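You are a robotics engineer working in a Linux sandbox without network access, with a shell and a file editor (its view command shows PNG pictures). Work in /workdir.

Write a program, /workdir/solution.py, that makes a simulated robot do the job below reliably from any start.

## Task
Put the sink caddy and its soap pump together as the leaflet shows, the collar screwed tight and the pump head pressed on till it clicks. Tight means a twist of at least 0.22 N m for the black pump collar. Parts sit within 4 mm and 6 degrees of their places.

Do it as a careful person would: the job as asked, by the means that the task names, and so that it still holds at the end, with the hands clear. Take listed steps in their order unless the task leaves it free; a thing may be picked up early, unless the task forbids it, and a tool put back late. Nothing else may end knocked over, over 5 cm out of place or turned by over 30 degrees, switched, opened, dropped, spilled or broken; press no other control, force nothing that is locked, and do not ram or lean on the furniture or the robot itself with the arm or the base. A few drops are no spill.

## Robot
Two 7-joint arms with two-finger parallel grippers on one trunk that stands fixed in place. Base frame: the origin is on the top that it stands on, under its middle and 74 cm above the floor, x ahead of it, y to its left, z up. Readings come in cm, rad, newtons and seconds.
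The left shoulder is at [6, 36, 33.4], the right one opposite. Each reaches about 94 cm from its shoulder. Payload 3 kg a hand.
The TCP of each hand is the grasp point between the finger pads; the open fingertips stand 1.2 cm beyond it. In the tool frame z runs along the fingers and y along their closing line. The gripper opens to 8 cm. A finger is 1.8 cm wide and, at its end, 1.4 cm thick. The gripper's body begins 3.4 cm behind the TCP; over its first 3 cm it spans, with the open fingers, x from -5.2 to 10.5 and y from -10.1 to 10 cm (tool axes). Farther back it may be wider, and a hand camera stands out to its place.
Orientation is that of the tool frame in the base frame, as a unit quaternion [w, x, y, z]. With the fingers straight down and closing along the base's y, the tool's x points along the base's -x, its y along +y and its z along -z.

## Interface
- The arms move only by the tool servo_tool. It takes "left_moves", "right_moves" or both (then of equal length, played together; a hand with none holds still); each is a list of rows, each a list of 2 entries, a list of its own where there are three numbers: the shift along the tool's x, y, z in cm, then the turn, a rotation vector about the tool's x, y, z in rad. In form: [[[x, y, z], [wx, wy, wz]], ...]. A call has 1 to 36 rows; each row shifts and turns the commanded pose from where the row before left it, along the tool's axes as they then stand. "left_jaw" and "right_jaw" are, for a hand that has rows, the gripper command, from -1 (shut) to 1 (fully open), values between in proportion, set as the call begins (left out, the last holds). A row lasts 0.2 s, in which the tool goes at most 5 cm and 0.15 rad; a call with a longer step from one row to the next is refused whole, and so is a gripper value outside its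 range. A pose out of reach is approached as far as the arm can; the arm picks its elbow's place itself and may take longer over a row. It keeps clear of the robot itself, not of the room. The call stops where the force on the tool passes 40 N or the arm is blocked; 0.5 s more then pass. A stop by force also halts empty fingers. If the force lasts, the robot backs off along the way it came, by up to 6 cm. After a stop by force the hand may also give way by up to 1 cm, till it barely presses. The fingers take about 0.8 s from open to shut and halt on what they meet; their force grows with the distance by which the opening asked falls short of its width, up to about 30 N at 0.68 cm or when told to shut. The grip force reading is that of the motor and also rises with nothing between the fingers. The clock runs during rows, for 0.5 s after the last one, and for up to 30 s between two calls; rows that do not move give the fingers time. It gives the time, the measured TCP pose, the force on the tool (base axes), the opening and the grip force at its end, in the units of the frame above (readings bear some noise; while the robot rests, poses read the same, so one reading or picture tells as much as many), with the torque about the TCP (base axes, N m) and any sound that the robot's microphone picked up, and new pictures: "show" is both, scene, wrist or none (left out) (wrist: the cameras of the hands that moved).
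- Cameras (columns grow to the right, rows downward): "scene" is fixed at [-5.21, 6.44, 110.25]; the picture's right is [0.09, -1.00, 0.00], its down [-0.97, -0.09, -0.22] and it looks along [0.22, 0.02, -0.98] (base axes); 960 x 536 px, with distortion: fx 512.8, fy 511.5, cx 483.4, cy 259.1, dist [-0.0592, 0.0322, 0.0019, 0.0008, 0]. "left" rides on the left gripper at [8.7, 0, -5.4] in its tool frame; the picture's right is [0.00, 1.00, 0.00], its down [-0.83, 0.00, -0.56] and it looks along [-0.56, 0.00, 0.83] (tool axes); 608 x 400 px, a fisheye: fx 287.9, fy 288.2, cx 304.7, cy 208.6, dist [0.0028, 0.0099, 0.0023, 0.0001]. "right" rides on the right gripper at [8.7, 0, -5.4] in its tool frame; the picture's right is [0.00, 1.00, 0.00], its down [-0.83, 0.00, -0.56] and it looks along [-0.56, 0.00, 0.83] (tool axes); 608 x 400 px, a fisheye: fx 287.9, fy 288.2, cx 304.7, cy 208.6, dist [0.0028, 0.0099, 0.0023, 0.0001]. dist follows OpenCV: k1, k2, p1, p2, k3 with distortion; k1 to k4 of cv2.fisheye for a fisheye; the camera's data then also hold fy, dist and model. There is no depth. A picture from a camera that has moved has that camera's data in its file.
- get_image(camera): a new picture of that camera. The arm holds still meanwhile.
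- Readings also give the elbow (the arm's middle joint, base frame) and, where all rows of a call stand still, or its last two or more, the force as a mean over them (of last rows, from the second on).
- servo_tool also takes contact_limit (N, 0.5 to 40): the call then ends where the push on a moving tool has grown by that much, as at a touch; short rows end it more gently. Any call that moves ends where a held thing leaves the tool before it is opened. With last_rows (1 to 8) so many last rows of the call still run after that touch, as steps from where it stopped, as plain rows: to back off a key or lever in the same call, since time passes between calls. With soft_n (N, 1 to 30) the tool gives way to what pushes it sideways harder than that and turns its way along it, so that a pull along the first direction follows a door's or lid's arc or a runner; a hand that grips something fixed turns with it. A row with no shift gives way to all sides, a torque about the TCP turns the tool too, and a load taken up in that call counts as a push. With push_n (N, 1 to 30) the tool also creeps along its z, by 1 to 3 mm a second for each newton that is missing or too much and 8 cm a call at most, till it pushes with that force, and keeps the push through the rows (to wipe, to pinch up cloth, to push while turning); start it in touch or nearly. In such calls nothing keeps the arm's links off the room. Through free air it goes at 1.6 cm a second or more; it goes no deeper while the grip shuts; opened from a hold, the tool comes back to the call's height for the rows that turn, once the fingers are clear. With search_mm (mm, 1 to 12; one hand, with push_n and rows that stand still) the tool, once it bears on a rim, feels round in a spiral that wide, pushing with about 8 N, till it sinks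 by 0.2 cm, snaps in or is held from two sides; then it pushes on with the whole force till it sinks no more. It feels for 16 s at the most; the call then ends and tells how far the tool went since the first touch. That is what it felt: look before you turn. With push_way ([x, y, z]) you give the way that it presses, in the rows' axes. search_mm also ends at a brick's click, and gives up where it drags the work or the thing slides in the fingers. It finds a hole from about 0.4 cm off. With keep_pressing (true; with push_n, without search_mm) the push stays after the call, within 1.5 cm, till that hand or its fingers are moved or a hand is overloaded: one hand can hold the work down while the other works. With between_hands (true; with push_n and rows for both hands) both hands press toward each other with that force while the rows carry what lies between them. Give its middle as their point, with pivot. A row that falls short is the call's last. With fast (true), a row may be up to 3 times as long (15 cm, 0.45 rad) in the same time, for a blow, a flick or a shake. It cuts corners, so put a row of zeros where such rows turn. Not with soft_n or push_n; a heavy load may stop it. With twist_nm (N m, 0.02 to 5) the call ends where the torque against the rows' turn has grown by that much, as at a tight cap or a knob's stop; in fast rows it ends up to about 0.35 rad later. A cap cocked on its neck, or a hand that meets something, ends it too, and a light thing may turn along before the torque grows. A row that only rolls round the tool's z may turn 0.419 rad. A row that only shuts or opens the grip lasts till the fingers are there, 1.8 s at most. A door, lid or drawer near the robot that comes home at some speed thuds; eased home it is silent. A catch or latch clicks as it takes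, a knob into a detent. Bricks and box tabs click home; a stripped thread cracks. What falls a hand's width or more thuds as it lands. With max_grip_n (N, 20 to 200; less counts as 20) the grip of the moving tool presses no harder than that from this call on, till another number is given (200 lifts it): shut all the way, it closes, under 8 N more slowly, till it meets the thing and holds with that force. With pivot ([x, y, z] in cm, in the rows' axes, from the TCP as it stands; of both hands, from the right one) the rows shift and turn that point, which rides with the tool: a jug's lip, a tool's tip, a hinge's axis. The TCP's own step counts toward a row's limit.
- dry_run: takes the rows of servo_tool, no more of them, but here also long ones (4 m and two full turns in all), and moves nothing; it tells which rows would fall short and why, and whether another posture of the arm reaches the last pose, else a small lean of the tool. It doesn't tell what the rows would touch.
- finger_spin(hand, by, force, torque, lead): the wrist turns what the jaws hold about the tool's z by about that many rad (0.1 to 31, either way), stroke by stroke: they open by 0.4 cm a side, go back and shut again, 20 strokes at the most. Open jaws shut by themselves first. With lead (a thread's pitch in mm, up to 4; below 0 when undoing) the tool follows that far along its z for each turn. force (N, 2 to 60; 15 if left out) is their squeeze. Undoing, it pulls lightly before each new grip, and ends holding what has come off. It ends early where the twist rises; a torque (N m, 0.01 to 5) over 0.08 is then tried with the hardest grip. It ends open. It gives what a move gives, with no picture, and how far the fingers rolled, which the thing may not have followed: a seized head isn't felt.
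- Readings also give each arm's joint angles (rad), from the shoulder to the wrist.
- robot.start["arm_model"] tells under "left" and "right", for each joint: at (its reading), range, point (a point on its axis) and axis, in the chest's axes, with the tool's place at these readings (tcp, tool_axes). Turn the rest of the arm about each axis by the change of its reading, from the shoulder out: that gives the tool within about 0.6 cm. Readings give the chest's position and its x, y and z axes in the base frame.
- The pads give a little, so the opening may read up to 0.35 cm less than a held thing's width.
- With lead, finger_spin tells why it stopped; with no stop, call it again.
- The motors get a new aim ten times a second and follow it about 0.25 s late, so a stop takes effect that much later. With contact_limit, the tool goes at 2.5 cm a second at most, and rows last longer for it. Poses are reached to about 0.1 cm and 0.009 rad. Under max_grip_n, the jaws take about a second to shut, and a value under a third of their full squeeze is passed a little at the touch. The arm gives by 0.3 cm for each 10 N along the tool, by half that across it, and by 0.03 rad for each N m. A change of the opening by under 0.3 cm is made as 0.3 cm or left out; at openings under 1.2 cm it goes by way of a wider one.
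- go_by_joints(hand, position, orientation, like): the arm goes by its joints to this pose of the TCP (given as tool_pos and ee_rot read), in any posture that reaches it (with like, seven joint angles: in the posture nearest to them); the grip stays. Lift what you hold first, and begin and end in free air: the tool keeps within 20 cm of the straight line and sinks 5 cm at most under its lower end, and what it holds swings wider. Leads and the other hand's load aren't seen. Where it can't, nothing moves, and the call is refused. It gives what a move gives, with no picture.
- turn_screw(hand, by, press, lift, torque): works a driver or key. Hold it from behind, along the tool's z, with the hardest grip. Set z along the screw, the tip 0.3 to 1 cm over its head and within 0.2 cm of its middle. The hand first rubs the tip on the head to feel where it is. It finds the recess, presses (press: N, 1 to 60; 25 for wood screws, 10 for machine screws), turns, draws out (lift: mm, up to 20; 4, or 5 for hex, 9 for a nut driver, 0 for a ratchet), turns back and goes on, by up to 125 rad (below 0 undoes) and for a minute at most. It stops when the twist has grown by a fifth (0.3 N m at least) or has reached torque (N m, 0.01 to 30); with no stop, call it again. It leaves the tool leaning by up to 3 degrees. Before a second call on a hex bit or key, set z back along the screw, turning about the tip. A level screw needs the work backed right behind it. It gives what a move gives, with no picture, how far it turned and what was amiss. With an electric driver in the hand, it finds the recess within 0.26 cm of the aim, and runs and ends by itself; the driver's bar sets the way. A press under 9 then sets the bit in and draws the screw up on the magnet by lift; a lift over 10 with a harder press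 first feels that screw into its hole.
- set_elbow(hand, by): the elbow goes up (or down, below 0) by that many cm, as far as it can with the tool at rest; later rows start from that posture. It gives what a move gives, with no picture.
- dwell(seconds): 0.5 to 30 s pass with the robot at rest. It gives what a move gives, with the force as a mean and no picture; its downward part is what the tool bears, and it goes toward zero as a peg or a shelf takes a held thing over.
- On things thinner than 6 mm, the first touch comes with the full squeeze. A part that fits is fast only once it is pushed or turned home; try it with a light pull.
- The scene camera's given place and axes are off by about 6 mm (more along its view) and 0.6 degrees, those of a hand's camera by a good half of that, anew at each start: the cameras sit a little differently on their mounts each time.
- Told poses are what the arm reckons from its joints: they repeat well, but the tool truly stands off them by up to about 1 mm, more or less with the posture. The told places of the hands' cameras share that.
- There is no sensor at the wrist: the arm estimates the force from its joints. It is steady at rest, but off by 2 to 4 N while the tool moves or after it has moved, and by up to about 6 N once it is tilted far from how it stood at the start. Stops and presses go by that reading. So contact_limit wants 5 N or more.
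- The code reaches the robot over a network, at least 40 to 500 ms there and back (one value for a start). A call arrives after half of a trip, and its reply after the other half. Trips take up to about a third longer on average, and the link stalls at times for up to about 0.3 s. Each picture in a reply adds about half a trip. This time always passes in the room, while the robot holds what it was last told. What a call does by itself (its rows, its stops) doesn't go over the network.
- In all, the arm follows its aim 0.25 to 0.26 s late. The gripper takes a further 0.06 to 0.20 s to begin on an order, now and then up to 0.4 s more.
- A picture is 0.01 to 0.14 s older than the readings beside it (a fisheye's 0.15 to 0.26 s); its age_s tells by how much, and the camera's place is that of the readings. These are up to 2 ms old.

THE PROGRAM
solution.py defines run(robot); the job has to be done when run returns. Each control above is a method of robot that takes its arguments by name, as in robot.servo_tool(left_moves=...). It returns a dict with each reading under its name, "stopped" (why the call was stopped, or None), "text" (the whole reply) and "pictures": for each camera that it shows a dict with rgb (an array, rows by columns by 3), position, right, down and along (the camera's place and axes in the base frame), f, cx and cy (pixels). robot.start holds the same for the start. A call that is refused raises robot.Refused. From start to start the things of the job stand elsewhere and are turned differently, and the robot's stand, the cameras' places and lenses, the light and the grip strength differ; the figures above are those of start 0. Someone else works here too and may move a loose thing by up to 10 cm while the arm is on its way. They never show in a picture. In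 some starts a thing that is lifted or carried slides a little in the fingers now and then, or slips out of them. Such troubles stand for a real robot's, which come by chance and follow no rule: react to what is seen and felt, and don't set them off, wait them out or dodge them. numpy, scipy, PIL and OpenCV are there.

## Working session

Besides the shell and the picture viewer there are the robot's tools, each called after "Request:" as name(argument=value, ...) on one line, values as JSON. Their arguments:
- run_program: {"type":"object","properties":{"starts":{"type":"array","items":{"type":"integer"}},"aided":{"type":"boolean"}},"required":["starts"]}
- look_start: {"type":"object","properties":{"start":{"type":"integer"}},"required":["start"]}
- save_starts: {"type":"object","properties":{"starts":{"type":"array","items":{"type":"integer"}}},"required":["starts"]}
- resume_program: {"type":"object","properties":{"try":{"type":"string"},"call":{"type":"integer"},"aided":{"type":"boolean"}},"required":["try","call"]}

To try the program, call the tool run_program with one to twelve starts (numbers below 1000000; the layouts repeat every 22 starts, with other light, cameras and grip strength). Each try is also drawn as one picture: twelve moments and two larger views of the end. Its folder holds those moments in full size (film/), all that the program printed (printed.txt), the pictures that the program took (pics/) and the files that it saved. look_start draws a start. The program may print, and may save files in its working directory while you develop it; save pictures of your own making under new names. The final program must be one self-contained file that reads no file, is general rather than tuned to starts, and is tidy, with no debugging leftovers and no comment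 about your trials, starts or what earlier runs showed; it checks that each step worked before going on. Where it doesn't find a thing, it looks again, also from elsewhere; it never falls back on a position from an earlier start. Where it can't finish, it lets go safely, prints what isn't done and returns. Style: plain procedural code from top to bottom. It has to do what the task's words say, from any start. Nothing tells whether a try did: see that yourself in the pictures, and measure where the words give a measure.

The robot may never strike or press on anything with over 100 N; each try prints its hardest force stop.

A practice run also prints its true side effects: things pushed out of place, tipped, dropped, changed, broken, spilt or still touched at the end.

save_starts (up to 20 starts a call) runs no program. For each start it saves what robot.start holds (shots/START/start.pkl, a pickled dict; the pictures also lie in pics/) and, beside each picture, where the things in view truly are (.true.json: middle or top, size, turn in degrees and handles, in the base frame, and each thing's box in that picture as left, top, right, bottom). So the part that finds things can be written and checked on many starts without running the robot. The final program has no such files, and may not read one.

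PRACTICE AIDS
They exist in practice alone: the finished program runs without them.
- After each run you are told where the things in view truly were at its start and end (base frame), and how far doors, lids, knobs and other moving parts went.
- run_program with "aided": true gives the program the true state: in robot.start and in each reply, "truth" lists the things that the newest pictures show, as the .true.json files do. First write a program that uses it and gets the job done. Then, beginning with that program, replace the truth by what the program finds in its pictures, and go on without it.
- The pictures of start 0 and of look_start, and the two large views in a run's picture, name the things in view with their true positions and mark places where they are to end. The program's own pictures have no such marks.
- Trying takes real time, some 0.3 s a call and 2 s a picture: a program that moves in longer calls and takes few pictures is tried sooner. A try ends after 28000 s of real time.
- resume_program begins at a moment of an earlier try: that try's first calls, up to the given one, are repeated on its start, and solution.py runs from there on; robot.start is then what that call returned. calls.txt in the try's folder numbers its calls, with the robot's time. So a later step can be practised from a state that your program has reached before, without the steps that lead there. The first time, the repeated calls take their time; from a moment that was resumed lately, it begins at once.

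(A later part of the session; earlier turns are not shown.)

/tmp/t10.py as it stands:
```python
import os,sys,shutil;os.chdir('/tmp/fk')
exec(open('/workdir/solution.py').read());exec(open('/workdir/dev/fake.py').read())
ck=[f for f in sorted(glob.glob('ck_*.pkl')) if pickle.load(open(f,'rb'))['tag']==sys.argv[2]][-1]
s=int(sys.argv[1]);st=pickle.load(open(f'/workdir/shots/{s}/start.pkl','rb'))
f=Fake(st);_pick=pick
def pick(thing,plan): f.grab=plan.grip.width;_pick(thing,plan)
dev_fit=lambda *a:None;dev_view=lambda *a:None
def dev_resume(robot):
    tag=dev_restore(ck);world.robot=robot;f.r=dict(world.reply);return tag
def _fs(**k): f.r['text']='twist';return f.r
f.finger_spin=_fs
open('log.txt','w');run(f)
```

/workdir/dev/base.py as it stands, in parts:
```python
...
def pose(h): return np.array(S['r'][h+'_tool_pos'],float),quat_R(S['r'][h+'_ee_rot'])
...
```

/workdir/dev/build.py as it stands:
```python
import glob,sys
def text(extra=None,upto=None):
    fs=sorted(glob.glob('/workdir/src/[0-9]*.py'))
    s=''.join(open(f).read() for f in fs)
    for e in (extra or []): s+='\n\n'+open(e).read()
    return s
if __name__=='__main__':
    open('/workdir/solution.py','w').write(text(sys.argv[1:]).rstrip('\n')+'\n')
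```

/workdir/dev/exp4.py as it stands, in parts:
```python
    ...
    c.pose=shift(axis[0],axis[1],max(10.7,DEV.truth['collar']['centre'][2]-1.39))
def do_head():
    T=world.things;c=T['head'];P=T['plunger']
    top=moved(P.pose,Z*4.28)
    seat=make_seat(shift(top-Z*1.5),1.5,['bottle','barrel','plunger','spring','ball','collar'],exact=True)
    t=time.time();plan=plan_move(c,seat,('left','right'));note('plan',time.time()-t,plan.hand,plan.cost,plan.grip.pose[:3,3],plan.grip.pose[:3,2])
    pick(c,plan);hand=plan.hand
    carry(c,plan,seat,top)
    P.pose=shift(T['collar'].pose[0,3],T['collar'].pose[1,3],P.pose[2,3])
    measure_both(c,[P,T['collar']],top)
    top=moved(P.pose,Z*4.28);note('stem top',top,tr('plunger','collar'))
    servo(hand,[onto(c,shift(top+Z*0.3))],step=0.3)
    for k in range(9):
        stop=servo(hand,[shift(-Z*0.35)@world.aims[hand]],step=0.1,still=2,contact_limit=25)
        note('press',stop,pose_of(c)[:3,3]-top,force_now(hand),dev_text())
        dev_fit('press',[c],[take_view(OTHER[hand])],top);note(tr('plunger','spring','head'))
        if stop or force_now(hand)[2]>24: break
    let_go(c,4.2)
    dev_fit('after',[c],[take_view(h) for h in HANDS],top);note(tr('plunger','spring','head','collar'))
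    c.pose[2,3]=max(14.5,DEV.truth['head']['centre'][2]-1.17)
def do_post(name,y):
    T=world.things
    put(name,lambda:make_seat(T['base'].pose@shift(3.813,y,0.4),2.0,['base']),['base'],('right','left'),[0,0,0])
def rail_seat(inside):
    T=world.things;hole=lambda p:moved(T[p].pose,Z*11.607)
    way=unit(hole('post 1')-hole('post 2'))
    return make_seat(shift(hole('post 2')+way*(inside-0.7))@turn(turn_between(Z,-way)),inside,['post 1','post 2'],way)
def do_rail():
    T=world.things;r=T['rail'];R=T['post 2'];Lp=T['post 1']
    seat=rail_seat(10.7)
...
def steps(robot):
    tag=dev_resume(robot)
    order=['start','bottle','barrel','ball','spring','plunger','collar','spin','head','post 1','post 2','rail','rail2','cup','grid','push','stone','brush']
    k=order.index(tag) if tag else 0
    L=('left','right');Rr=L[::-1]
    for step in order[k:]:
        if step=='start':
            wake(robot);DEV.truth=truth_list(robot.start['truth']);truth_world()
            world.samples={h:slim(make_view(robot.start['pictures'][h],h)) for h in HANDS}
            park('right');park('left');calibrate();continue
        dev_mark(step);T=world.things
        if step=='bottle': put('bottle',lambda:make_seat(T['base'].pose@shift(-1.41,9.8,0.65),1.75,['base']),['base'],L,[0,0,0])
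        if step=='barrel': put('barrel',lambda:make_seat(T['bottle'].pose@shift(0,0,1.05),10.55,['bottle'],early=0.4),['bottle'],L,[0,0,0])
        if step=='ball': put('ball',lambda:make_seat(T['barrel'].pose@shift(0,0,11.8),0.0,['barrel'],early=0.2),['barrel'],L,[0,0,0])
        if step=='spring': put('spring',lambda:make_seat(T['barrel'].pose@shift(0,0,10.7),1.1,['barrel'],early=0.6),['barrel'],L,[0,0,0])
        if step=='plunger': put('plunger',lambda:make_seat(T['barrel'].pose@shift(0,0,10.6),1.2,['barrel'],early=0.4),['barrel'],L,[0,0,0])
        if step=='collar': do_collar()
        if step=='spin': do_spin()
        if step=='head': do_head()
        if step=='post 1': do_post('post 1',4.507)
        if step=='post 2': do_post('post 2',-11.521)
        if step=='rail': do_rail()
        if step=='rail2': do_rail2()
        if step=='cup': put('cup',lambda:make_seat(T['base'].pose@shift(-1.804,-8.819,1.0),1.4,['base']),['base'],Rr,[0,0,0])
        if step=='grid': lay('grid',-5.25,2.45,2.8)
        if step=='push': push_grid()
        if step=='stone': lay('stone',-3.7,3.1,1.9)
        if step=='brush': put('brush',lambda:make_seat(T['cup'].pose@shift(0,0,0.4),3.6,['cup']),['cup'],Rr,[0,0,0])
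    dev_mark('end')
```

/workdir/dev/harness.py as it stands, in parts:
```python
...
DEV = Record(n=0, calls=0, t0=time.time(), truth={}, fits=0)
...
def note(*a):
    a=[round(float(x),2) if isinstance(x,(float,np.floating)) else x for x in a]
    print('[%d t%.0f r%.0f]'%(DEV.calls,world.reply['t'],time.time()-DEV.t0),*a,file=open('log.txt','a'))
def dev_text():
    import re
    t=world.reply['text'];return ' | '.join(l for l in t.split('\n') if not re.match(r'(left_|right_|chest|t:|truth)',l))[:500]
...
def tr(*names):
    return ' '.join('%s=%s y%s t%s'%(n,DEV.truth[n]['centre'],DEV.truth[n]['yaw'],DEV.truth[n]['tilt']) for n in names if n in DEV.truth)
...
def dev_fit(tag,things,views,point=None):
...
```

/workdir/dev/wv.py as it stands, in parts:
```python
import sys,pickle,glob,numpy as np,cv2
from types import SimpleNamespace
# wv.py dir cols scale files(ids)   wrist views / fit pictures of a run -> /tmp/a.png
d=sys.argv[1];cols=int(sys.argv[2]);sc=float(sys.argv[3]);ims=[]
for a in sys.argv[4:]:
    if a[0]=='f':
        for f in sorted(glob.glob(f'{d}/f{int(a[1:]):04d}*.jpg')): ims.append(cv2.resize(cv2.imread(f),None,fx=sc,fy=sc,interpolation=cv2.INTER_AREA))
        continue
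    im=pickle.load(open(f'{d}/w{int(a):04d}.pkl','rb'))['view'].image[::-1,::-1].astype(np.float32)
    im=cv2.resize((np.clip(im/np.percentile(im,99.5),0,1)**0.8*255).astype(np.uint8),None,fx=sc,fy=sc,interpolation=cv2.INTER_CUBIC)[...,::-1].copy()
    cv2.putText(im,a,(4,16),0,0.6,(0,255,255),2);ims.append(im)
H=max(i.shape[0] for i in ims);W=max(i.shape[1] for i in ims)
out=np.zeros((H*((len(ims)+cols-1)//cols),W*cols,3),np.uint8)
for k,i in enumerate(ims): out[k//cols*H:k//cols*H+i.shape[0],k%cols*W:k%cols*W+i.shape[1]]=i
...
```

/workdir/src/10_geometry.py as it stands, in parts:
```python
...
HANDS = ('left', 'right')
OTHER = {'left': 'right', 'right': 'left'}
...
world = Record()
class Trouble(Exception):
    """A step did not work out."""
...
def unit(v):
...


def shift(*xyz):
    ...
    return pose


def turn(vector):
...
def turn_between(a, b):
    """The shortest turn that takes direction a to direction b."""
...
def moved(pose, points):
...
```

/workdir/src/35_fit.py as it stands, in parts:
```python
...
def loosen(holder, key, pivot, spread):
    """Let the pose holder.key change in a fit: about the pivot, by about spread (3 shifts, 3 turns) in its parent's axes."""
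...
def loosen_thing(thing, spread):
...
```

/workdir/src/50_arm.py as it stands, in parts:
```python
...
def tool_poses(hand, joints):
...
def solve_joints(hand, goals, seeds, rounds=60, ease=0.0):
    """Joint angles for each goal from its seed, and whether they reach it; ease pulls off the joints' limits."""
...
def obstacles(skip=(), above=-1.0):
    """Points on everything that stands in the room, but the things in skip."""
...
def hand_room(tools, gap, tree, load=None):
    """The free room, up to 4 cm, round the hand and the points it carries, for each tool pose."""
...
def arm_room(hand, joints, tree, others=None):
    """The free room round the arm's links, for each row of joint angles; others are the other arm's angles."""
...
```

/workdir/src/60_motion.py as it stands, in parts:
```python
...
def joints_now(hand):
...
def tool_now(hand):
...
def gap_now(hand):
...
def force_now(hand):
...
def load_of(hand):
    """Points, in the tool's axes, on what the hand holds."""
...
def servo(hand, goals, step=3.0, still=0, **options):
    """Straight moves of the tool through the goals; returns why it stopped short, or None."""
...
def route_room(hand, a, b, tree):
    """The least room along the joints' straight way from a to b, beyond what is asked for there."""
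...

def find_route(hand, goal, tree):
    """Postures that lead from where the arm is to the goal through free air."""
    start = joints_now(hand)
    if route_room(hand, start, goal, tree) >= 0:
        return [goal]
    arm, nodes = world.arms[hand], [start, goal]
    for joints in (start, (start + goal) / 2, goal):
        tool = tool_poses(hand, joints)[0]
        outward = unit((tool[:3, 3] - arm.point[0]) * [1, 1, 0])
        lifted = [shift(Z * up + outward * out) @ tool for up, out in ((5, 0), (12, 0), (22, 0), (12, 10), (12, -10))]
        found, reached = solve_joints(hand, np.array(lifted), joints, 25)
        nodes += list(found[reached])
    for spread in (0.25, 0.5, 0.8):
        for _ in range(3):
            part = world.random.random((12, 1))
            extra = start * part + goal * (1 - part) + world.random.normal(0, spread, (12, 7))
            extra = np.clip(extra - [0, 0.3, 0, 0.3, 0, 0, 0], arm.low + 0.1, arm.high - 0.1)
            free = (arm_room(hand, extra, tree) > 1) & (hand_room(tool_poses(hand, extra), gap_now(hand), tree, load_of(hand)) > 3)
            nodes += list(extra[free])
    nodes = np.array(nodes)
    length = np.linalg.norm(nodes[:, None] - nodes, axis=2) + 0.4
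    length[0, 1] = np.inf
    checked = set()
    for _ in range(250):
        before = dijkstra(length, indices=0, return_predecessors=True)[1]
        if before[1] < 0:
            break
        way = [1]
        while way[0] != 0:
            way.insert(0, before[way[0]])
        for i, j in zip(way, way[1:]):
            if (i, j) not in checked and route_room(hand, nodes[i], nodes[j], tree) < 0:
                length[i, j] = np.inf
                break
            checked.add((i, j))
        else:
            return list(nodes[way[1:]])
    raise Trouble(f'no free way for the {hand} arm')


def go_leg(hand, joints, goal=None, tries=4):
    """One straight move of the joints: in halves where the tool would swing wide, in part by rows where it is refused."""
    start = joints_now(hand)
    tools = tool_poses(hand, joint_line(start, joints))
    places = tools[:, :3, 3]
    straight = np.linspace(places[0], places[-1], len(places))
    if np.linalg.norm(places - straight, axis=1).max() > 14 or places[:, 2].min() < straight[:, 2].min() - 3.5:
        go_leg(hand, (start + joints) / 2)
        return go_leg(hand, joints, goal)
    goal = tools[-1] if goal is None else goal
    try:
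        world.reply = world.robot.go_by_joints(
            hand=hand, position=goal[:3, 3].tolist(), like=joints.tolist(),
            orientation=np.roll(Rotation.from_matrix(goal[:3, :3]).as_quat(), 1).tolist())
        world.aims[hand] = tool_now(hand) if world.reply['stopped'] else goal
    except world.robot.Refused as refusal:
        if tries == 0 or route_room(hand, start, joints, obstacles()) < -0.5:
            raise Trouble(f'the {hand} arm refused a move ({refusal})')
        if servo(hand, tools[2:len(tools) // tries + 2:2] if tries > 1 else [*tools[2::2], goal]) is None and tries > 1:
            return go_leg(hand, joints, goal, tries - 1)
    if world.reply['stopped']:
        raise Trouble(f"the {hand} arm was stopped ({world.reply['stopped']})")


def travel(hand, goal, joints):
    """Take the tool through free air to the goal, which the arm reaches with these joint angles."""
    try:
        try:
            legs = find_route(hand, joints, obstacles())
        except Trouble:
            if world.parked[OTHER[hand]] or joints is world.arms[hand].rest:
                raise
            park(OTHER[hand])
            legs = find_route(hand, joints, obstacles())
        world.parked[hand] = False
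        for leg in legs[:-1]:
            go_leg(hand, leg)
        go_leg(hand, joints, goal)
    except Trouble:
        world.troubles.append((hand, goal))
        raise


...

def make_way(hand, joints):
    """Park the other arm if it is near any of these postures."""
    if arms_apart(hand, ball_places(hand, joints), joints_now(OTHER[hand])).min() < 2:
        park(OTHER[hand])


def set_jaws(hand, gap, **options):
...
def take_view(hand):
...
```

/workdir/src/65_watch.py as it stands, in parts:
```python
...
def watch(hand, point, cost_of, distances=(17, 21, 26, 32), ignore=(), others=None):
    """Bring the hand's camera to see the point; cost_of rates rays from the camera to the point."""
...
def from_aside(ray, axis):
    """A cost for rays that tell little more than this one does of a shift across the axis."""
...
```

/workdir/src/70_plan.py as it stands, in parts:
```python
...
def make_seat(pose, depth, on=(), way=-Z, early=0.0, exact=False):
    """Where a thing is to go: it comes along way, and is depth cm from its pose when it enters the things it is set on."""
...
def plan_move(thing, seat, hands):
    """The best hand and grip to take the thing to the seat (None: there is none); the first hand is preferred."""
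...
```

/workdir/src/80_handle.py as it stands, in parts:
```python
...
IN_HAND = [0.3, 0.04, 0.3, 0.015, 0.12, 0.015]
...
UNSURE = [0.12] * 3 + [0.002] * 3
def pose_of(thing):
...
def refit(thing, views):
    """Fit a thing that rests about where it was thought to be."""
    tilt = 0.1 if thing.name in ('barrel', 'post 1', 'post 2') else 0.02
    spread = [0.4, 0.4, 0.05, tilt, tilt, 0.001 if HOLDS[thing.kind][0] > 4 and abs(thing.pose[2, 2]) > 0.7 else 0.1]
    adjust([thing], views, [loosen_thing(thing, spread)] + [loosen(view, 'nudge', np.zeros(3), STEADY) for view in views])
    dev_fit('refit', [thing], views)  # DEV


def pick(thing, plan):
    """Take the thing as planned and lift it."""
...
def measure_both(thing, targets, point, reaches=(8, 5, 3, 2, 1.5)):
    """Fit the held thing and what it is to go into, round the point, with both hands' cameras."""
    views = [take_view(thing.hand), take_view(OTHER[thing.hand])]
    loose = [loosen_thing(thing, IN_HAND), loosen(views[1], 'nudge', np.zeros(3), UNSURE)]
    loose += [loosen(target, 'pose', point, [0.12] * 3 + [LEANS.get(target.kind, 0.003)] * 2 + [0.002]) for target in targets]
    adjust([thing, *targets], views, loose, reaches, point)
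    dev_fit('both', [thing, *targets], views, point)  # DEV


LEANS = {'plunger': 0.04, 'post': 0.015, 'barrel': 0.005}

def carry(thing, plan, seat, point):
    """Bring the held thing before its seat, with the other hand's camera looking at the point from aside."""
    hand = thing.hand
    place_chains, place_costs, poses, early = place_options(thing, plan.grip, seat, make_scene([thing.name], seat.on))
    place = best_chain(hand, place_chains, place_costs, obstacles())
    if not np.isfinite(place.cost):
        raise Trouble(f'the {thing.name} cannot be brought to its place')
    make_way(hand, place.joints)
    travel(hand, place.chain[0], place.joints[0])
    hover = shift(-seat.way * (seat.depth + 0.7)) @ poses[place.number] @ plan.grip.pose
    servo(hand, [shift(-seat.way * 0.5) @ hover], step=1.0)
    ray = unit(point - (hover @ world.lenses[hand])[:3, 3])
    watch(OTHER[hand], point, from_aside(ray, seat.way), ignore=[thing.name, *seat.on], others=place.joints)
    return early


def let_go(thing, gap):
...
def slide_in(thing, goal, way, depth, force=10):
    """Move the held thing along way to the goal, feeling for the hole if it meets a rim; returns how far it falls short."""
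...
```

```bash
cd /workdir && python - <<'E'
p='src/60_motion.py';s=open(p).read()
old=s[s.index("def find_route("):s.index("def go_leg(")]
new='''def find_route(hand, goal, tree):
    """Postures that lead from where the arm is to the goal through free air (None: no way was found)."""
    start = joints_now(hand)
    if route_room(hand, start, goal, tree) >= 0:
        return [goal]
    arm, nodes = world.arms[hand], [start, goal]
    for joints in (start, (start + goal) / 2, goal):
        tool = tool_poses(hand, joints)[0]
        outward = unit((tool[:3, 3] - arm.point[0]) * [1, 1, 0])
        lifted = [shift(Z * up + outward * out) @ tool for up, out in ((5, 0), (12, 0), (22, 0), (12, 10), (12, -10), (22, 16))]
        found, reached = solve_joints(hand, np.array(lifted), joints, 25)
        nodes += list(found[reached])
    tried = {(0, 1): False}
    for spreads in ((0.25, 0.5), (0.15, 0.4, 0.8), (0.3, 0.6, 1.0)):
        for spread in spreads:
            part = np.clip(world.random.uniform(-0.3, 1.3, (36, 1)), 0, 1)
            extra = start * part + goal * (1 - part) + world.random.normal(0, spread, (36, 7))
            extra = np.clip(extra - np.array([0, 1, 0, 1, 0, 0, 0]) * min(spread, 0.4), arm.low + 0.1, arm.high - 0.1)
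            free = (arm_room(hand, extra, tree) > 1) & (hand_room(tool_poses(hand, extra), gap_now(hand), tree, load_of(hand)) > 3)
            nodes += list(extra[free])
        length = cdist(nodes, nodes) ** 1.2 + 0.5
        for (i, j), free in tried.items():
            length[i, j] = length[i, j] * 0.7 if free else np.inf
        for _ in range(150):
            before = dijkstra(length, indices=0, return_predecessors=True)[1]
            if before[1] < 0:
                break
            way = [1]
            while way[0] != 0:
                way.insert(0, before[way[0]])
            for i, j in zip(way, way[1:]):
                if (i, j) not in tried:
                    tried[i, j] = route_room(hand, nodes[i], nodes[j], tree) >= 0
                    length[i, j] = length[i, j] * 0.7 if tried[i, j] else np.inf
                if not tried[i, j]:
                    break
            else:
                return [nodes[k] for k in way[1:]]
    return None


'''
s=s.replace(old,new)
old=s[s.index("def travel("):s.index("def make_way(")]
new='''def travel(hand, goal, joints, first=True):
    """Take the tool through free air to the goal, which the arm reaches with these joint angles."""
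    legs = find_route(hand, joints, obstacles())
    if legs is None and first and not world.parked[OTHER[hand]]:
        park(OTHER[hand], False)
        legs = find_route(hand, joints, obstacles())
    world.troubles.append((hand, goal))
    if legs is None:
        raise Trouble(f'no free way for the {hand} arm')
    world.parked[hand] = False
    for leg in legs[:-1]:
        go_leg(hand, leg)
    go_leg(hand, joints, goal)
    world.troubles.pop()


def park(hand, first=True):
    if not world.parked[hand]:
        rest = world.arms[hand].rest
        travel(hand, tool_poses(hand, rest)[0], rest, first)
        world.parked[hand] = True


'''
s=s.replace(old,new);open(p,'w').write(s)
p='src/80_handle.py';s=open(p).read()
s=s.replace("""    views = [take_view(thing.hand), take_view(OTHER[thing.hand])]
    loose = [loosen_thing(thing, IN_HAND), loosen(views[1], 'nudge', np.zeros(3), UNSURE)]
""","""    views = [take_view(thing.hand)] + ([] if thing.kind in EASY else [take_view(OTHER[thing.hand])])
    loose = [loosen_thing(thing, IN_HAND)] + [loosen(view, 'nudge', np.zeros(3), UNSURE) for view in views[1:]]
""").replace("""    watch(OTHER[hand], point""","""    if thing.kind not in EASY:
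        watch(OTHER[hand], point""").replace("LEANS = {","EASY = ('cup', 'grid', 'stone', 'brush')\nLEANS = {")
open(p,'w').write(s)
E
python dev/build.py dev/harness.py dev/exp2.py dev/exp4.py; time timeout 560 python /tmp/t10.py 7 cup; cut -c1-220 /tmp/fk/log.txt | grep -v -E "gripped|lifted|slid|early|press|open|push " | tail -n 48
```

```text
[270 t346 r1] === MARK cup
[270 t346 r9] plan cup 8.39 right 4.52 [-0.13  0.    3.88] [ 0.26  0.   -0.97] [ 0.38 -0.02 -0.05  2.76  0.43  0.58 -2.44] [ 0.91  0.29  0.18  2.46  2.28 -0.32 -1.51]
[290 t375 r12] === MARK grid
[290 t375 r14] plan 2.06 left 6.21 [-0.  -0.   1.7] [ 0.  0. -1.] [ 0.95  0.17  0.03  2.62 -1.51  0.45 -2.3 ]
[322 t406 r19] === MARK push
[341 t424 r20] === MARK stone
[341 t424 r22] plan 1.68 left 7.98 [-0.   -0.75  2.28] [ 0.    0.26 -0.97] [ 1.05  0.21  0.04  2.53 -1.05  0.71 -2.63]
[368 t449 r24] === MARK brush
[368 t449 r28] plan brush 4.76 right 1.98 [0.25 0.   6.83] [-0.5   0.   -0.87] [ 0.16  0.12 -0.02  2.44  0.1   1.1   0.11] [ 0.9  -0.12 -0.01  2.79 -1.14  0.53 -0.96]
[388 t479 r31] === MARK end
real	0m31.554s
user	0m30.363s
sys	0m1.631s
```

```bash
cd /workdir && echo /workdir/runs/011_start7/ck_0116.pkl > resume.txt && tail -n 3 runs/011_start7/calls.txt
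```

```text
114 229.1 s servo_tool
115 229.2 s get_image
116 229.5 s get_image
```

Request:
resume_program(try="011_start7", call=116, aided=true)

```text
start 7: the program ran to its end; ended at 537 s after 112 calls; force stops 0; side effects: caddy post1 is still touched; picture: runs/012_start7/film.png
truly, at the start (base frame, cm): square soap bottle middle [40.9, 34.1, 6.6], turned 17.0 degrees; white pump barrel middle [45.3, 22.6, 6.7], turned -90.0 degrees; steel valve ball middle [50.2, 23.0, 1.5], turned 168.0 degrees; pump spring middle [40.1, 17.3, 1.1], turned 179.0 degrees; pump plunger middle [34.3, 39.9, 3.0], turned 79.0 degrees; square rail post middle [47.8, -21.9, 7.5], turned -2.0 degrees; square rail post middle [47.6, -28.3, 7.5], turned -2.0 degrees; steel cloth rail middle [36.3, -35.9, 2.7], turned -92.0 degrees; slatted drip grid middle [28.7, -23.1, 1.5], turned -178.0 degrees; scouring stone middle [17.0, -21.0, 1.3], turned -63.0 degrees; orange brush cup middle [38.0, -21.5, 2.9], turned 152.0 degrees; wooden palm brush middle [39.1, -29.1, 4.5], turned -92.0 degrees; black pump collar middle [20.1, 28.2, 1.4], turned 113.0 degrees; steel pump head middle [25.9, 43.5, 1.2], turned -2.0 degrees; caddy leaflet middle [63.5, 0.8, 13.3], turned -90.0 degrees; blue pump board middle [36.8, 29.8, 2.5], turned -90.0 degrees
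truly, at the end (base frame, cm): square soap bottle middle [32.6, 10.6, 6.4], turned 90.0 degrees; pump plunger middle [32.5, 10.6, 14.4], turned 152.0 degrees; square rail post middle [37.8, 5.3, 6.9], turned -90.0 degrees; square rail post middle [37.7, -10.7, 10.1], turned 89.0 degrees; steel cloth rail middle [36.3, -35.9, 2.7], turned -92.0 degrees; slatted drip grid middle [28.7, -23.1, 1.5], turned -178.0 degrees; scouring stone middle [17.0, -21.0, 1.3], turned -63.0 degrees; orange brush cup middle [38.0, -21.5, 2.9], turned 152.0 degrees; wooden palm brush middle [39.1, -29.1, 4.5], turned -92.0 degrees; black pump collar middle [32.6, 10.6, 12.4], turned 111.0 degrees; steel pump head middle [30.7, 10.8, 17.2], turned -92.0 degrees; blue pump board middle [36.8, 29.8, 2.5], turned -90.0 degrees; green caddy base middle [34.0, 0.8, 1.2], turned -90.0 degrees; blue caddy board middle [38.1, -27.8, 1.4], turned -92.0 degrees; caddy leaflet middle [63.5, 0.8, 13.3], turned -90.0 degrees
^^^^^^^^^^^^^^^^^^^^^^^^^^^^^^^^^^^^^^^^^^^^^^^^^^^^^^^^^^^^^^^^^^^^^^^^^^^^^^^^^^^^^^^
  File "solution.py", line 1291, in put
    early=carry(thing,plan,seat,point)
  File "solution.py", line 1153, in carry
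    watch(OTHER[hand], point, from_aside(ray, seat.way), ignore=[thing.name, *seat.on], others=place.joints)
    ~~~~~^^^^^^^^^^^^^^^^^^^^^^^^^^^^^^^^^^^^^^^^^^^^^^^^^^^^^^^^^^^^^^^^^^^^^^^^^^^^^^^^^^^^^^^^^^^^^^^^^^^
  File "solution.py", line 923, in watch
    raise Trouble(f'the {hand} camera finds no place to look from')
<run_path>.Trouble: the left camera finds no place to look from
```

```bash
cd /workdir; cut -c1-420 runs/012_start7/log.txt | head -90; ls runs/012_start7 | grep jpg | tr '\n' ' '
```

```text
[116 t229 r281] resumed collar 229.5 229.1
[116 t229 r281] === MARK collar
[116 t229 r306] plan 25.3 left 3.07 [0.35 0.   2.4 ] [-0.71  0.   -0.71]
[120 t262 r345] refit collar [20.11 28.28  1.4 ] s0.79 lean[1.14 0.13] TRUE collar=[20.1, 28.2, 1.4] y113.0 t0
[122 t264 r349] refit collar [20.13 28.22  1.42] s0.87 lean[1.36 0.13] TRUE collar=[20.1, 28.2, 1.4] y113.0 t0
[124 t268 r354] gripped collar None 3.64 3.75 [-0.7 -2.1  1.2]
[125 t270 r358] lifted 3.64 [-0.3 -1.9  0.7]
[130 t281 r380] watch right 5.61 [29.03 -3.63 23.99] [ 0.65 -0.43  0.33  2.82  0.46  0.52 -0.72]
[133 t285 r389] both collar [32.54 10.66 19.08] s0.75 lean[-0.83 -0.08] plunger [32.64 10.55 14.36] s0.62 lean[ 0.53 -0.16] barrel [32.78 10.55  7.51] s0.52 lean[-0.12  0.1 ] TRUE collar=[32.5, 10.6, 19.1] y120.0 t2 plunger=[32.6, 10.6, 14.4] y61.0 t2 barrel=[32.7, 10.5, 7.5] y-105.0 t0
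[133 t285 r389] stem top [32.66 10.54 16.5 ] barrel top [32.77 10.56 13.43] plunger=[32.6, 10.6, 14.4] y61.0 t2 barrel=[32.7, 10.5, 7.5] y-105.0 t0 bottle=[32.7, 10.6, 6.4] y90.0 t0
[135 t293 r399] slid collar None short 0.06 [-0.6 -0.4  2. ] [-0.08 -0.01  0.06]
[136 t293 r401] mid collar [32.58 10.54 14.95] s0.47 lean[ 0.05 -0.3 ] TRUE collar=[32.5, 10.5, 14.9] y120.0 t1
[138 t297 r406] down stopped in row 12 (left hand): the force on the tool changed by as much as was asked; the commanded pose now lies on the row's line, as far along as the tool got [32.72 10.54 12.35] [-1.5 -0.8  0.6]
[140 t297 r410] down collar [32.73 10.54 13.74] s0.71 lean[ 0.05 -0.3 ] TRUE collar=[32.7, 10.5, 13.7] y120.0 t1
[142 t301 r413] === MARK spin
[144 t301 r416] rest collar [32.71 10.63 13.32] s0.79 lean[1.3  0.23] TRUE collar=[32.7, 10.6, 13.3] y120.0 t0
[148 t330 r465] spin [32.64 10.61 13.9 ] [ 0.93 -0.13 -0.18  2.83 -0.03  0.44 -2.91] 5.54 fingers rolled: 6.301 | strokes: 3
[149 t330 r467] collar=[32.6, 10.6, 13.0] y119.0 t0 bottle=[32.6, 10.6, 6.4] y89.0 t0 barrel=[32.7, 10.6, 7.5] y-106.0 t0 plunger=[32.6, 10.7, 14.4] y-2.0 t2
[150 t360 r524] spin [32.64 10.7  13.62] [ 0.83 -0.12 -0.08  2.83  0.    0.43 -2.96] 5.54 fingers rolled: 6.301 | strokes: 3
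[151 t360 r526] collar=[32.6, 10.6, 12.7] y118.0 t0 bottle=[32.6, 10.6, 6.4] y89.0 t0 barrel=[32.6, 10.6, 7.5] y-106.0 t0 plunger=[32.6, 10.7, 14.4] y-75.0 t2
[152 t390 r581] spin [32.63 10.62 13.29] [ 0.76 -0.11 -0.    2.83  0.    0.42 -2.97] 5.54 fingers rolled: 6.301 | strokes: 3
[153 t390 r583] collar=[32.6, 10.6, 12.4] y117.0 t0 bottle=[32.6, 10.6, 6.4] y89.0 t0 barrel=[32.6, 10.6, 7.5] y-107.0 t0 plunger=[32.5, 10.7, 14.4] y159.0 t2
[154 t390 r626] STOP finger_spin the twist at the wrist rose to the torque asked for
[154 t412 r626] spin [32.63 10.6  13.28] [ 0.49 -0.11  0.29  2.83  0.08  0.42 -0.02] 5.58 fingers rolled: 0.035 | strokes: 2 | stopped: the twist at the wrist rose to the torque asked for
[155 t412 r629] collar=[32.6, 10.6, 12.4] y112.0 t0 bottle=[32.6, 10.6, 6.4] y91.0 t0 barrel=[32.6, 10.6, 7.5] y-104.0 t0 plunger=[32.5, 10.6, 14.4] y150.0 t2
[157 t416 r633] === MARK head
[157 t416 r643] plan 10.03 left 4.56 [-0.11 -0.06  1.78] [ 0.22  0.13 -0.97]
[162 t435 r670] refit head [26.   43.53  1.2 ] s0.82 lean[-0.05 -0.05] TRUE head=[25.9, 43.5, 1.2] y-2.0 t0
[164 t437 r674] refit head [26.02 43.52  1.23] s0.85 lean[-0.05  0.05] TRUE head=[25.9, 43.5, 1.2] y-2.0 t0
[166 t440 r679] gripped head None 2.48 2.6 [1.2 0.  2. ]
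[167 t442 r684] lifted 2.48 [0.7 0.2 0. ]
[168 t446 r696] REFUSED go_by_joints it found no way there; nothing moved left [ 0.95  0.06 -0.87  2.76 -2.14 -0.44  0.53] [ 0.83 -0.18 -0.57  2.87 -1.1   0.34 -0.56]
[169 t448 r701] REFUSED go_by_joints it found no way there; nothing moved left [ 0.95 -0.   -0.82  2.78 -1.88 -0.23  0.27] [ 0.83 -0.18 -0.57  2.87 -1.1   0.34 -0.56]
[174 t455 r723] watch right 5.37 [40.84 -3.41 23.72] [ 0.69 -0.02 -0.17  2.43  0.98  1.02 -2.23]
[177 t460 r743] both head [30.81 10.54 18.47] s0.70 lean[-3.58 -1.85] plunger [32.76 10.64 14.37] s0.41 lean[ 0.19 -0.71] collar [32.61 10.57 12.42] s0.71 lean[0.02 0.01] TRUE head=[30.8, 10.6, 18.4] y-91.0 t3 plunger=[32.5, 10.6, 14.4] y150.0 t2 collar=[32.6, 10.6, 12.4] y112.0 t0
[177 t460 r743] stem top [32.76 10.61 16.51] plunger=[32.5, 10.6, 14.4] y150.0 t2 collar=[32.6, 10.6, 12.4] y112.0 t0
[179 t464 r753] press None [ 0.06 -0.02  0.08] [2.  0.2 3.3] left joints allow a turn about the tool's z of: [2.269, -4.538]
[180 t464 r755] press head [30.99 10.6  17.76] s0.42 lean[0.05 0.13] TRUE head=[31.0, 10.7, 17.7] y-91.0 t1
[180 t464 r755] plunger=[32.5, 10.6, 14.3] y150.0 t2 spring=[32.7, 10.6, 11.0] y172.0 t1 head=[31.0, 10.7, 17.7] y-91.0 t1
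[181 t466 r760] press None [ 0.03 -0.06  0.04] [1.  2.4 9.2] left joints allow a turn about the tool's z of: [2.269, -4.538]
[182 t466 r762] press head [30.96 10.56 17.72] s0.43 lean[0.13 0.27] TRUE head=[30.9, 10.6, 17.7] y-91.0 t1
[182 t466 r762] plunger=[32.5, 10.6, 14.3] y150.0 t3 spring=[32.7, 10.6, 11.0] y172.0 t2 head=[30.9, 10.6, 17.7] y-91.0 t1
[183 t468 r768] press None [ 0.05 -0.18 -0.04] [ 0.3  2.6 18.8] left joints allow a turn about the tool's z of: [2.269, -4.538]
[184 t468 r769] press head [30.98 10.44 17.64] s0.50 lean[-0.01  0.35] TRUE head=[30.9, 10.5, 17.7] y-91.0 t3
[184 t468 r769] plunger=[32.5, 10.5, 14.2] y151.0 t4 spring=[32.7, 10.6, 11.0] y172.0 t2 head=[30.9, 10.5, 17.7] y-91.0 t3
[185 t470 r775] press None [ 0.08 -0.13 -0.63] [ 1.2  4.2 13.8] left joints allow a turn about the tool's z of: [2.269, -4.538]
[186 t470 r777] press head [31.   10.49 17.04] s0.33 lean[-0.2   0.18] TRUE head=[31.0, 10.6, 17.4] y-92.0 t10
[186 t470 r777] plunger=[32.6, 10.5, 14.3] y152.0 t2 spring=[32.6, 10.6, 11.0] y172.0 t2 head=[31.0, 10.6, 17.4] y-92.0 t10
[187 t473 r781] press None [ 0.09 -0.16 -0.68] [ 1.   4.3 22.1] left joints allow a turn about the tool's z of: [2.269, -4.538]
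[188 t473 r783] press head [31.01 10.46 16.99] s0.26 lean[-0.26  0.4 ] TRUE head=[31.0, 10.6, 17.3] y-92.0 t10
[188 t473 r783] plunger=[32.6, 10.5, 14.2] y152.0 t2 spring=[32.6, 10.6, 11.0] y172.0 t2 head=[31.0, 10.6, 17.3] y-92.0 t10
[189 t475 r787] press None [ 0.11 -0.22 -0.78] [ 1.9  6.7 29.3] left joints allow a turn about the tool's z of: [2.269, -4.538]
[190 t475 r789] press head [31.03 10.4  16.88] s0.31 lean[-0.37  0.37] TRUE head=[31.0, 10.5, 17.2] y-92.0 t9
[190 t475 r789] plunger=[32.6, 10.4, 14.2] y152.0 t3 spring=[32.6, 10.6, 11.0] y172.0 t2 head=[31.0, 10.5, 17.2] y-92.0 t9
[194 t480 r800] after head [31.03 10.4  16.88] s0.21 lean[-0.37  0.37] TRUE head=[30.7, 10.8, 17.2] y-92.0 t3
[194 t480 r800] plunger=[32.5, 10.6, 14.4] y152.0 t2 spring=[32.7, 10.6, 11.1] y171.0 t2 head=[30.7, 10.8, 17.2] y-92.0 t3 collar=[32.6, 10.6, 12.4] y111.0 t0
[194 t480 r800] === MARK post 1
[194 t480 r801] plan post 1 0.91 right 0.83 [ 0.13  0.   11.98] [-0.26  0.   -0.97] [ 0.4  -0.02  0.03  2.46 -0.31  0.85 -0.88] [ 0.89  0.23 -0.03  2.18  0.26  0.92  0.69]
[197 t485 r807] refit post 1 [ 47.79 -22.     7.51] s0.87 lean[-0.3   1.01] TRUE post 1=[47.8, -21.9, 7.5] y-2.0 t0
[199 t487 r811] refit post 1 [ 47.78 -21.96   7.54] s0.90 lean[-0.18  0.93] TRUE post 1=[47.8, -21.9, 7.5] y-2.0 t0
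[201 t491 r814] gripped post 1 None 1.36 1.4 [-0.1 -0.7  1.6]
[202 t492 r817] lifted 1.36 [ 0.3 -0.2  0. ]
[206 t502 r839] watch left 5.6 [37.79 20.66  9.26] [ 0.13  0.08  0.09  2.79  1.5   0.76 -2.74]
[209 t507 r854] both post 1 [37.9   5.35 10.01] s0.62 lean[-0.68  0.05] base [33.98  0.81  1.17] s0.75 lean[-0.01  0.02] TRUE post 1=[37.9, 5.3, 10.0] y-90.0 t1 base=[34.0, 0.8, 1.2] y-90.0 t0
[211 t511 r862] slid post 1 stopped in row 5 (right hand): the force on the tool changed by as much as was asked; the commanded pose now lies on the row's line, as far along as the tool got short 2.07 [-0.4 -1.1  3.5] [0.06 0.02 2.07]
[212 t511 r886] STOP servo_tool stopped in row 2 (right hand): it sank and bears again, or is held from two sides; the commanded pose is now the measured one
[212 t517 r886] searched stopped in row 2 (right hand): it sank and bears again, or is held from two sides; the commanded pose is now the measured one short 0.08 [-0.8 -1.3  3.5] [-0.03  0.11  0.08] right joints allow a turn about the tool's z of: [1.396, -5.061] | the right tool went since the first touch: [-0.07, 0.11, -2.0] | stopped in row 2 (right hand): it sank and bears again, or is held from two sides; the co
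[212 t517 r886] early 0.0 short 0.08
[216 t520 r896] after post 1 [37.83  5.37  6.92] s0.64 lean[0.58 0.46] TRUE post 1=[37.8, 5.3, 6.9] y-90.0 t0
[216 t520 r896] === MARK post 2
[216 t520 r896] plan post 2 0.27 right 0.8 [-0.  0. 12.] [ 0.  0. -1.] [ 0.18 -0.15 -0.    2.63 -0.    0.66 -1.35] [ 0.67 -0.13 -0.    2.7  -0.    0.58  0.67]
[219 t526 r904] refit post 2 [ 47.61 -28.48   7.5 ] s0.88 lean[-0.19  2.1 ] TRUE post 2=[47.6, -28.3, 7.5] y-2.0 t0
[221 t528 r908] refit post 2 [ 47.62 -28.45   7.5 ] s0.93 lean[-0.14  2.4 ] TRUE post 2=[47.6, -28.3, 7.5] y-2.0 t0
[223 t532 r913] gripped post 2 None 1.36 1.4 [0.6 0.1 1.1]
[224 t533 r917] lifted 1.36 [-1.   0.8  0.5]
[226 t537 r929] Traceback (most recent call last):
  File "solution.py", line 1304, in run
    try: steps(robot)
         ~~~~~^^^^^^^
  File "solution.py", line 1478, in steps
    if step=='post 2': do_post('post 2',-11.521)
                       ~~~~~~~^^^^^^^^^^^^^^^^^^
  File "solution.py", line 1387, in do_post
    put(name,lambda:make_seat(T['base'].pose@shift(3.813,y,0.4),2.0,['base']),['base'],('right','left'),[0,0,0])
    ~~~^^^^^^^^^^^^^^^^^^^^^^^^^^^^^^^^^^^^^^^^^^^^^^^^^^^^^^^^^^^^^^^^^^^^^^^^^^^^^^^^^^^^^^^^^^^^^^^^^^^^^^^^^
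  File "solution.py", line 1291, in put
    early=carry(thing,plan,seat,point)
  File "solution.py", line 1153, in carry
    watch(OTHER[hand], point, from_aside(ray, seat.way), ignore=[thing.name, *seat.on], others=place.joints)
    ~~~~~^^^^^^^^^^^^^^^^^^^^^^^^^^^^^^^^^^^^^^^^^^^^^^^^^^^^^^^^^^^^^^^^^^^^^^^^^^^^^^^^^^^^^^^^^^^^^^^^^^^
f0120_refit.jpg f0122_refit.jpg f0133_both.jpg f0136_mid.jpg f0140_down.jpg f0144_rest.jpg f0162_refit.jpg f0164_refit.jpg f0177_both.jpg f0180_press.jpg f0182_press.jpg f0184_press.jpg f0186_press.jpg f0188_press.jpg f0190_press.jpg f0194_after.jpg f0197_refit.jpg f0199_refit.jpg f0209_both.jpg f0216_after.jpg f0219_refit.jpg f0221_refit.jpg 
```

```bash
cd /workdir && python dev/wv.py runs/012_start7 2 0.85 f133 f144 f177 f194 f209 f216 f221 f199
```

```text
(no output)
```

View /tmp/a.png

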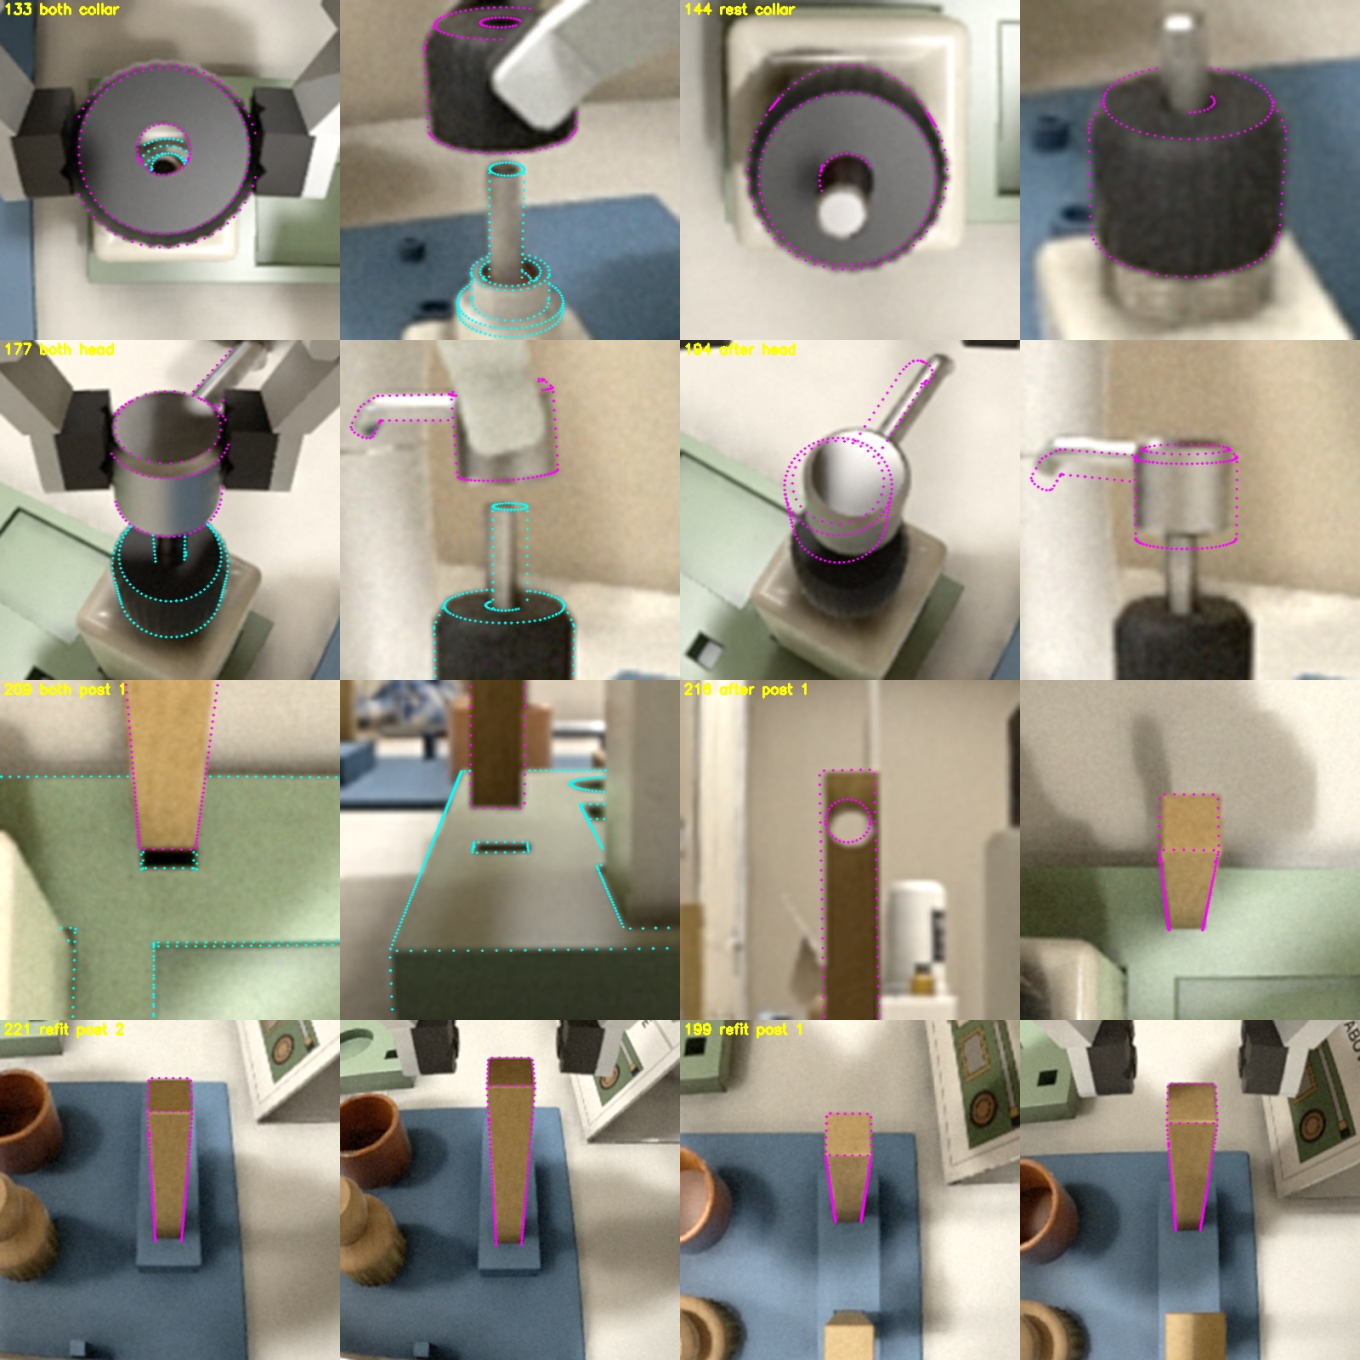

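```bash
cd /workdir
python - <<'E'
p='src/80_handle.py';s=open(p).read()
s=s.replace("""    views = [take_view(thing.hand)] + ([] if thing.kind in EASY else [take_view(OTHER[thing.hand])])
""","""    views = [take_view(thing.hand)] + ([take_view(OTHER[thing.hand])] if world.watched else [])
""").replace("""    if thing.kind not in EASY:
        watch(OTHER[hand], point, from_aside(ray, seat.way), ignore=[thing.name, *seat.on], others=place.joints)
""","""    world.watched = False
    if thing.kind not in EASY:
        try:
            watch(OTHER[hand], point, from_aside(ray, seat.way), ignore=[thing.name, *seat.on], others=place.joints)
            world.watched = True
        except Trouble as trouble:
            note(trouble)  # DEV
""").replace("tilt = 0.1 if thing.name in ('barrel', 'post 1', 'post 2') else 0.02","tilt = 0.005").replace("'plunger': 0.04","'plunger': 0.01")
open(p,'w').write(s)
p='dev/exp4.py';s=open(p).read()
old=s[s.index("def do_head():"):s.index("def do_post(")]
new='''def do_head():
    T=world.things;c=T['head'];P=T['plunger']
    P.pose=shift(T['collar'].pose[0,3],T['collar'].pose[1,3],P.pose[2,3]);take_view('left')
    top=moved(P.pose,Z*4.28)
    seat=make_seat(shift(top-Z*1.5),1.5,['bottle','barrel','plunger','spring','ball','collar'],exact=True)
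    t=time.time();plan=plan_move(c,seat,('left',));note('plan',time.time()-t,plan.hand,plan.cost,plan.grip.pose[:3,3],plan.grip.pose[:3,2])
    pick(c,plan);hand=plan.hand
    carry(c,plan,seat,top)
    measure_both(c,[T['collar']],top)
    top[:2]=T['collar'].pose[:2,3];note('stem top',top,tr('plunger','collar'))
    slide_in(c,shift(top-Z*0.35),-Z,0.35)
    note(pose_of(c)[:3,3]-top,tr('plunger','head'))
    for k in range(12):
        stop=servo(hand,[shift(-Z*0.2)@world.aims[hand]],step=0.1,still=2,contact_limit=25)
        note('press',stop,pose_of(c)[:3,3]-top,force_now(hand),dev_text())
        dev_fit('press',[c],[take_view(OTHER[hand])],top);note(tr('plunger','head'))
        if stop or force_now(hand)[2]>33: break
    let_go(c,4.2)
    dev_fit('after',[c],[take_view(h) for h in HANDS],top);note(tr('plunger','spring','head','collar'))
    set_jaws(hand,0)
    tool=shift(top+Z*(2.33+1.2))@turn(turn_between(tool_now(hand)[:3,2],-Z))@shift(-tool_now(hand)[:3,3])@tool_now(hand)
    servo(hand,[shift(Z*1)@tool],step=1);servo(hand,[shift(-Z*2.5)@tool],step=0.2,contact_limit=6);note('touch',tool_now(hand)[:3,3]-top)
    for f in (15,22,30):
        servo(hand,[],still=10,push_n=f);note('push',f,tool_now(hand)[:3,3]-top,force_now(hand),dev_text());take_view(OTHER[hand]);note(tr('plunger','head'))
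    servo(hand,[shift(Z*5)@world.aims[hand]],step=1)
    dev_fit('after',[c],[take_view(h) for h in HANDS],top);note(tr('plunger','spring','head','collar'))
    raise SystemExit
'''
s=s.replace(old,new).replace("raise SystemExit","raise Trouble('enough')")
s=s.replace("    for step in order[k:]:\n","    for step in (order[k:] if tag else ['start','bottle']+order[9:]):\n")
open(p,'w').write(s)
E
python dev/build.py dev/harness.py dev/exp2.py dev/exp4.py; echo /workdir/runs/012_start7/ck_0157.pkl > resume.txt; sed -n '155,158p' runs/012_start7/calls.txt; head -3 runs/012_start7/calls.txt; python - <<'E'
import json
for s in range(22):
    t=[x['name'] for x in json.load(open(f'/workdir/shots/{s}/pics/000_scene.true.json'))['things']]
    need=['square soap bottle','white pump barrel','steel cloth rail','slatted drip grid','scouring stone','orange brush cup','wooden palm brush']
    print(s,[n for n in need if n not in t],t.count('square rail post'),end='; ')
E
```

```text
155 412.6 s get_image
156 413.7 s servo_tool
157 416.0 s servo_tool
158 427.3 s servo_tool
1 3.5 s go_by_joints
2 5.4 s go_by_joints
3 8.7 s go_by_joints
0 [] 2; 1 [] 2; 2 [] 2; 3 [] 2; 4 [] 2; 5 [] 2; 6 [] 2; 7 [] 2; 8 [] 2; 9 [] 2; 10 [] 2; 11 [] 2; 12 [] 2; 13 [] 2; 14 [] 2; 15 [] 2; 16 [] 2; 17 [] 2; 18 [] 2; 19 [] 2; 20 [] 2; 21 [] 2; 
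```

```bash
cd /workdir && python - <<'E'
import json
for s in range(22):
    T=json.load(open(f'/workdir/shots/{s}/pics/000_scene.true.json'))['things']
    print(s,[(t['name'].split()[-1],t['tilt']) for t in T if t['tilt']>1 and 'rail'!=t['name'].split()[-1] and 'ball' not in t['name']],[t['centre'][:2] for t in T if 'leaflet' in t['name']])
E
```

```text
0 [('bottle', 14), ('grid', 13), ('collar', 16)] [[63.8, 5.5]]
1 [('grid', 9)] [[64.6, 13.7]]
2 [('grid', 5)] [[64.2, 16.0]]
3 [('grid', 8), ('stone', 11)] [[58.6, 16.6]]
4 [('plunger', 95)] [[58.4, 13.0]]
5 [('stone', 7)] [[64.2, 6.3]]
6 [('collar', 21)] [[64.1, -8.3]]
7 [] [[63.5, 0.8]]
8 [] [[64.9, -0.1]]
9 [('grid', 8)] [[64.5, 4.1]]
10 [('stone', 14)] [[64.5, 15.2]]
11 [] [[58.3, 20.8]]
12 [] [[63.7, 2.3]]
13 [('plunger', 95), ('grid', 5), ('cup', 13), ('collar', 16)] [[61.8, -4.2]]
14 [] [[63.7, 3.2]]
15 [('grid', 6), ('collar', 14)] [[64.7, 10.1]]
16 [('bottle', 90), ('plunger', 95)] [[63.1, 2.8]]
17 [('plunger', 95), ('grid', 6)] [[62.6, 8.8]]
18 [('plunger', 95), ('head', 23)] [[63.9, 0.6]]
19 [('spring', 90)] [[64.9, 18.9]]
20 [('stone', 9)] [[63.5, 6.7]]
21 [('bottle', 9), ('brush', 90)] [[62.8, 14.4]]
```

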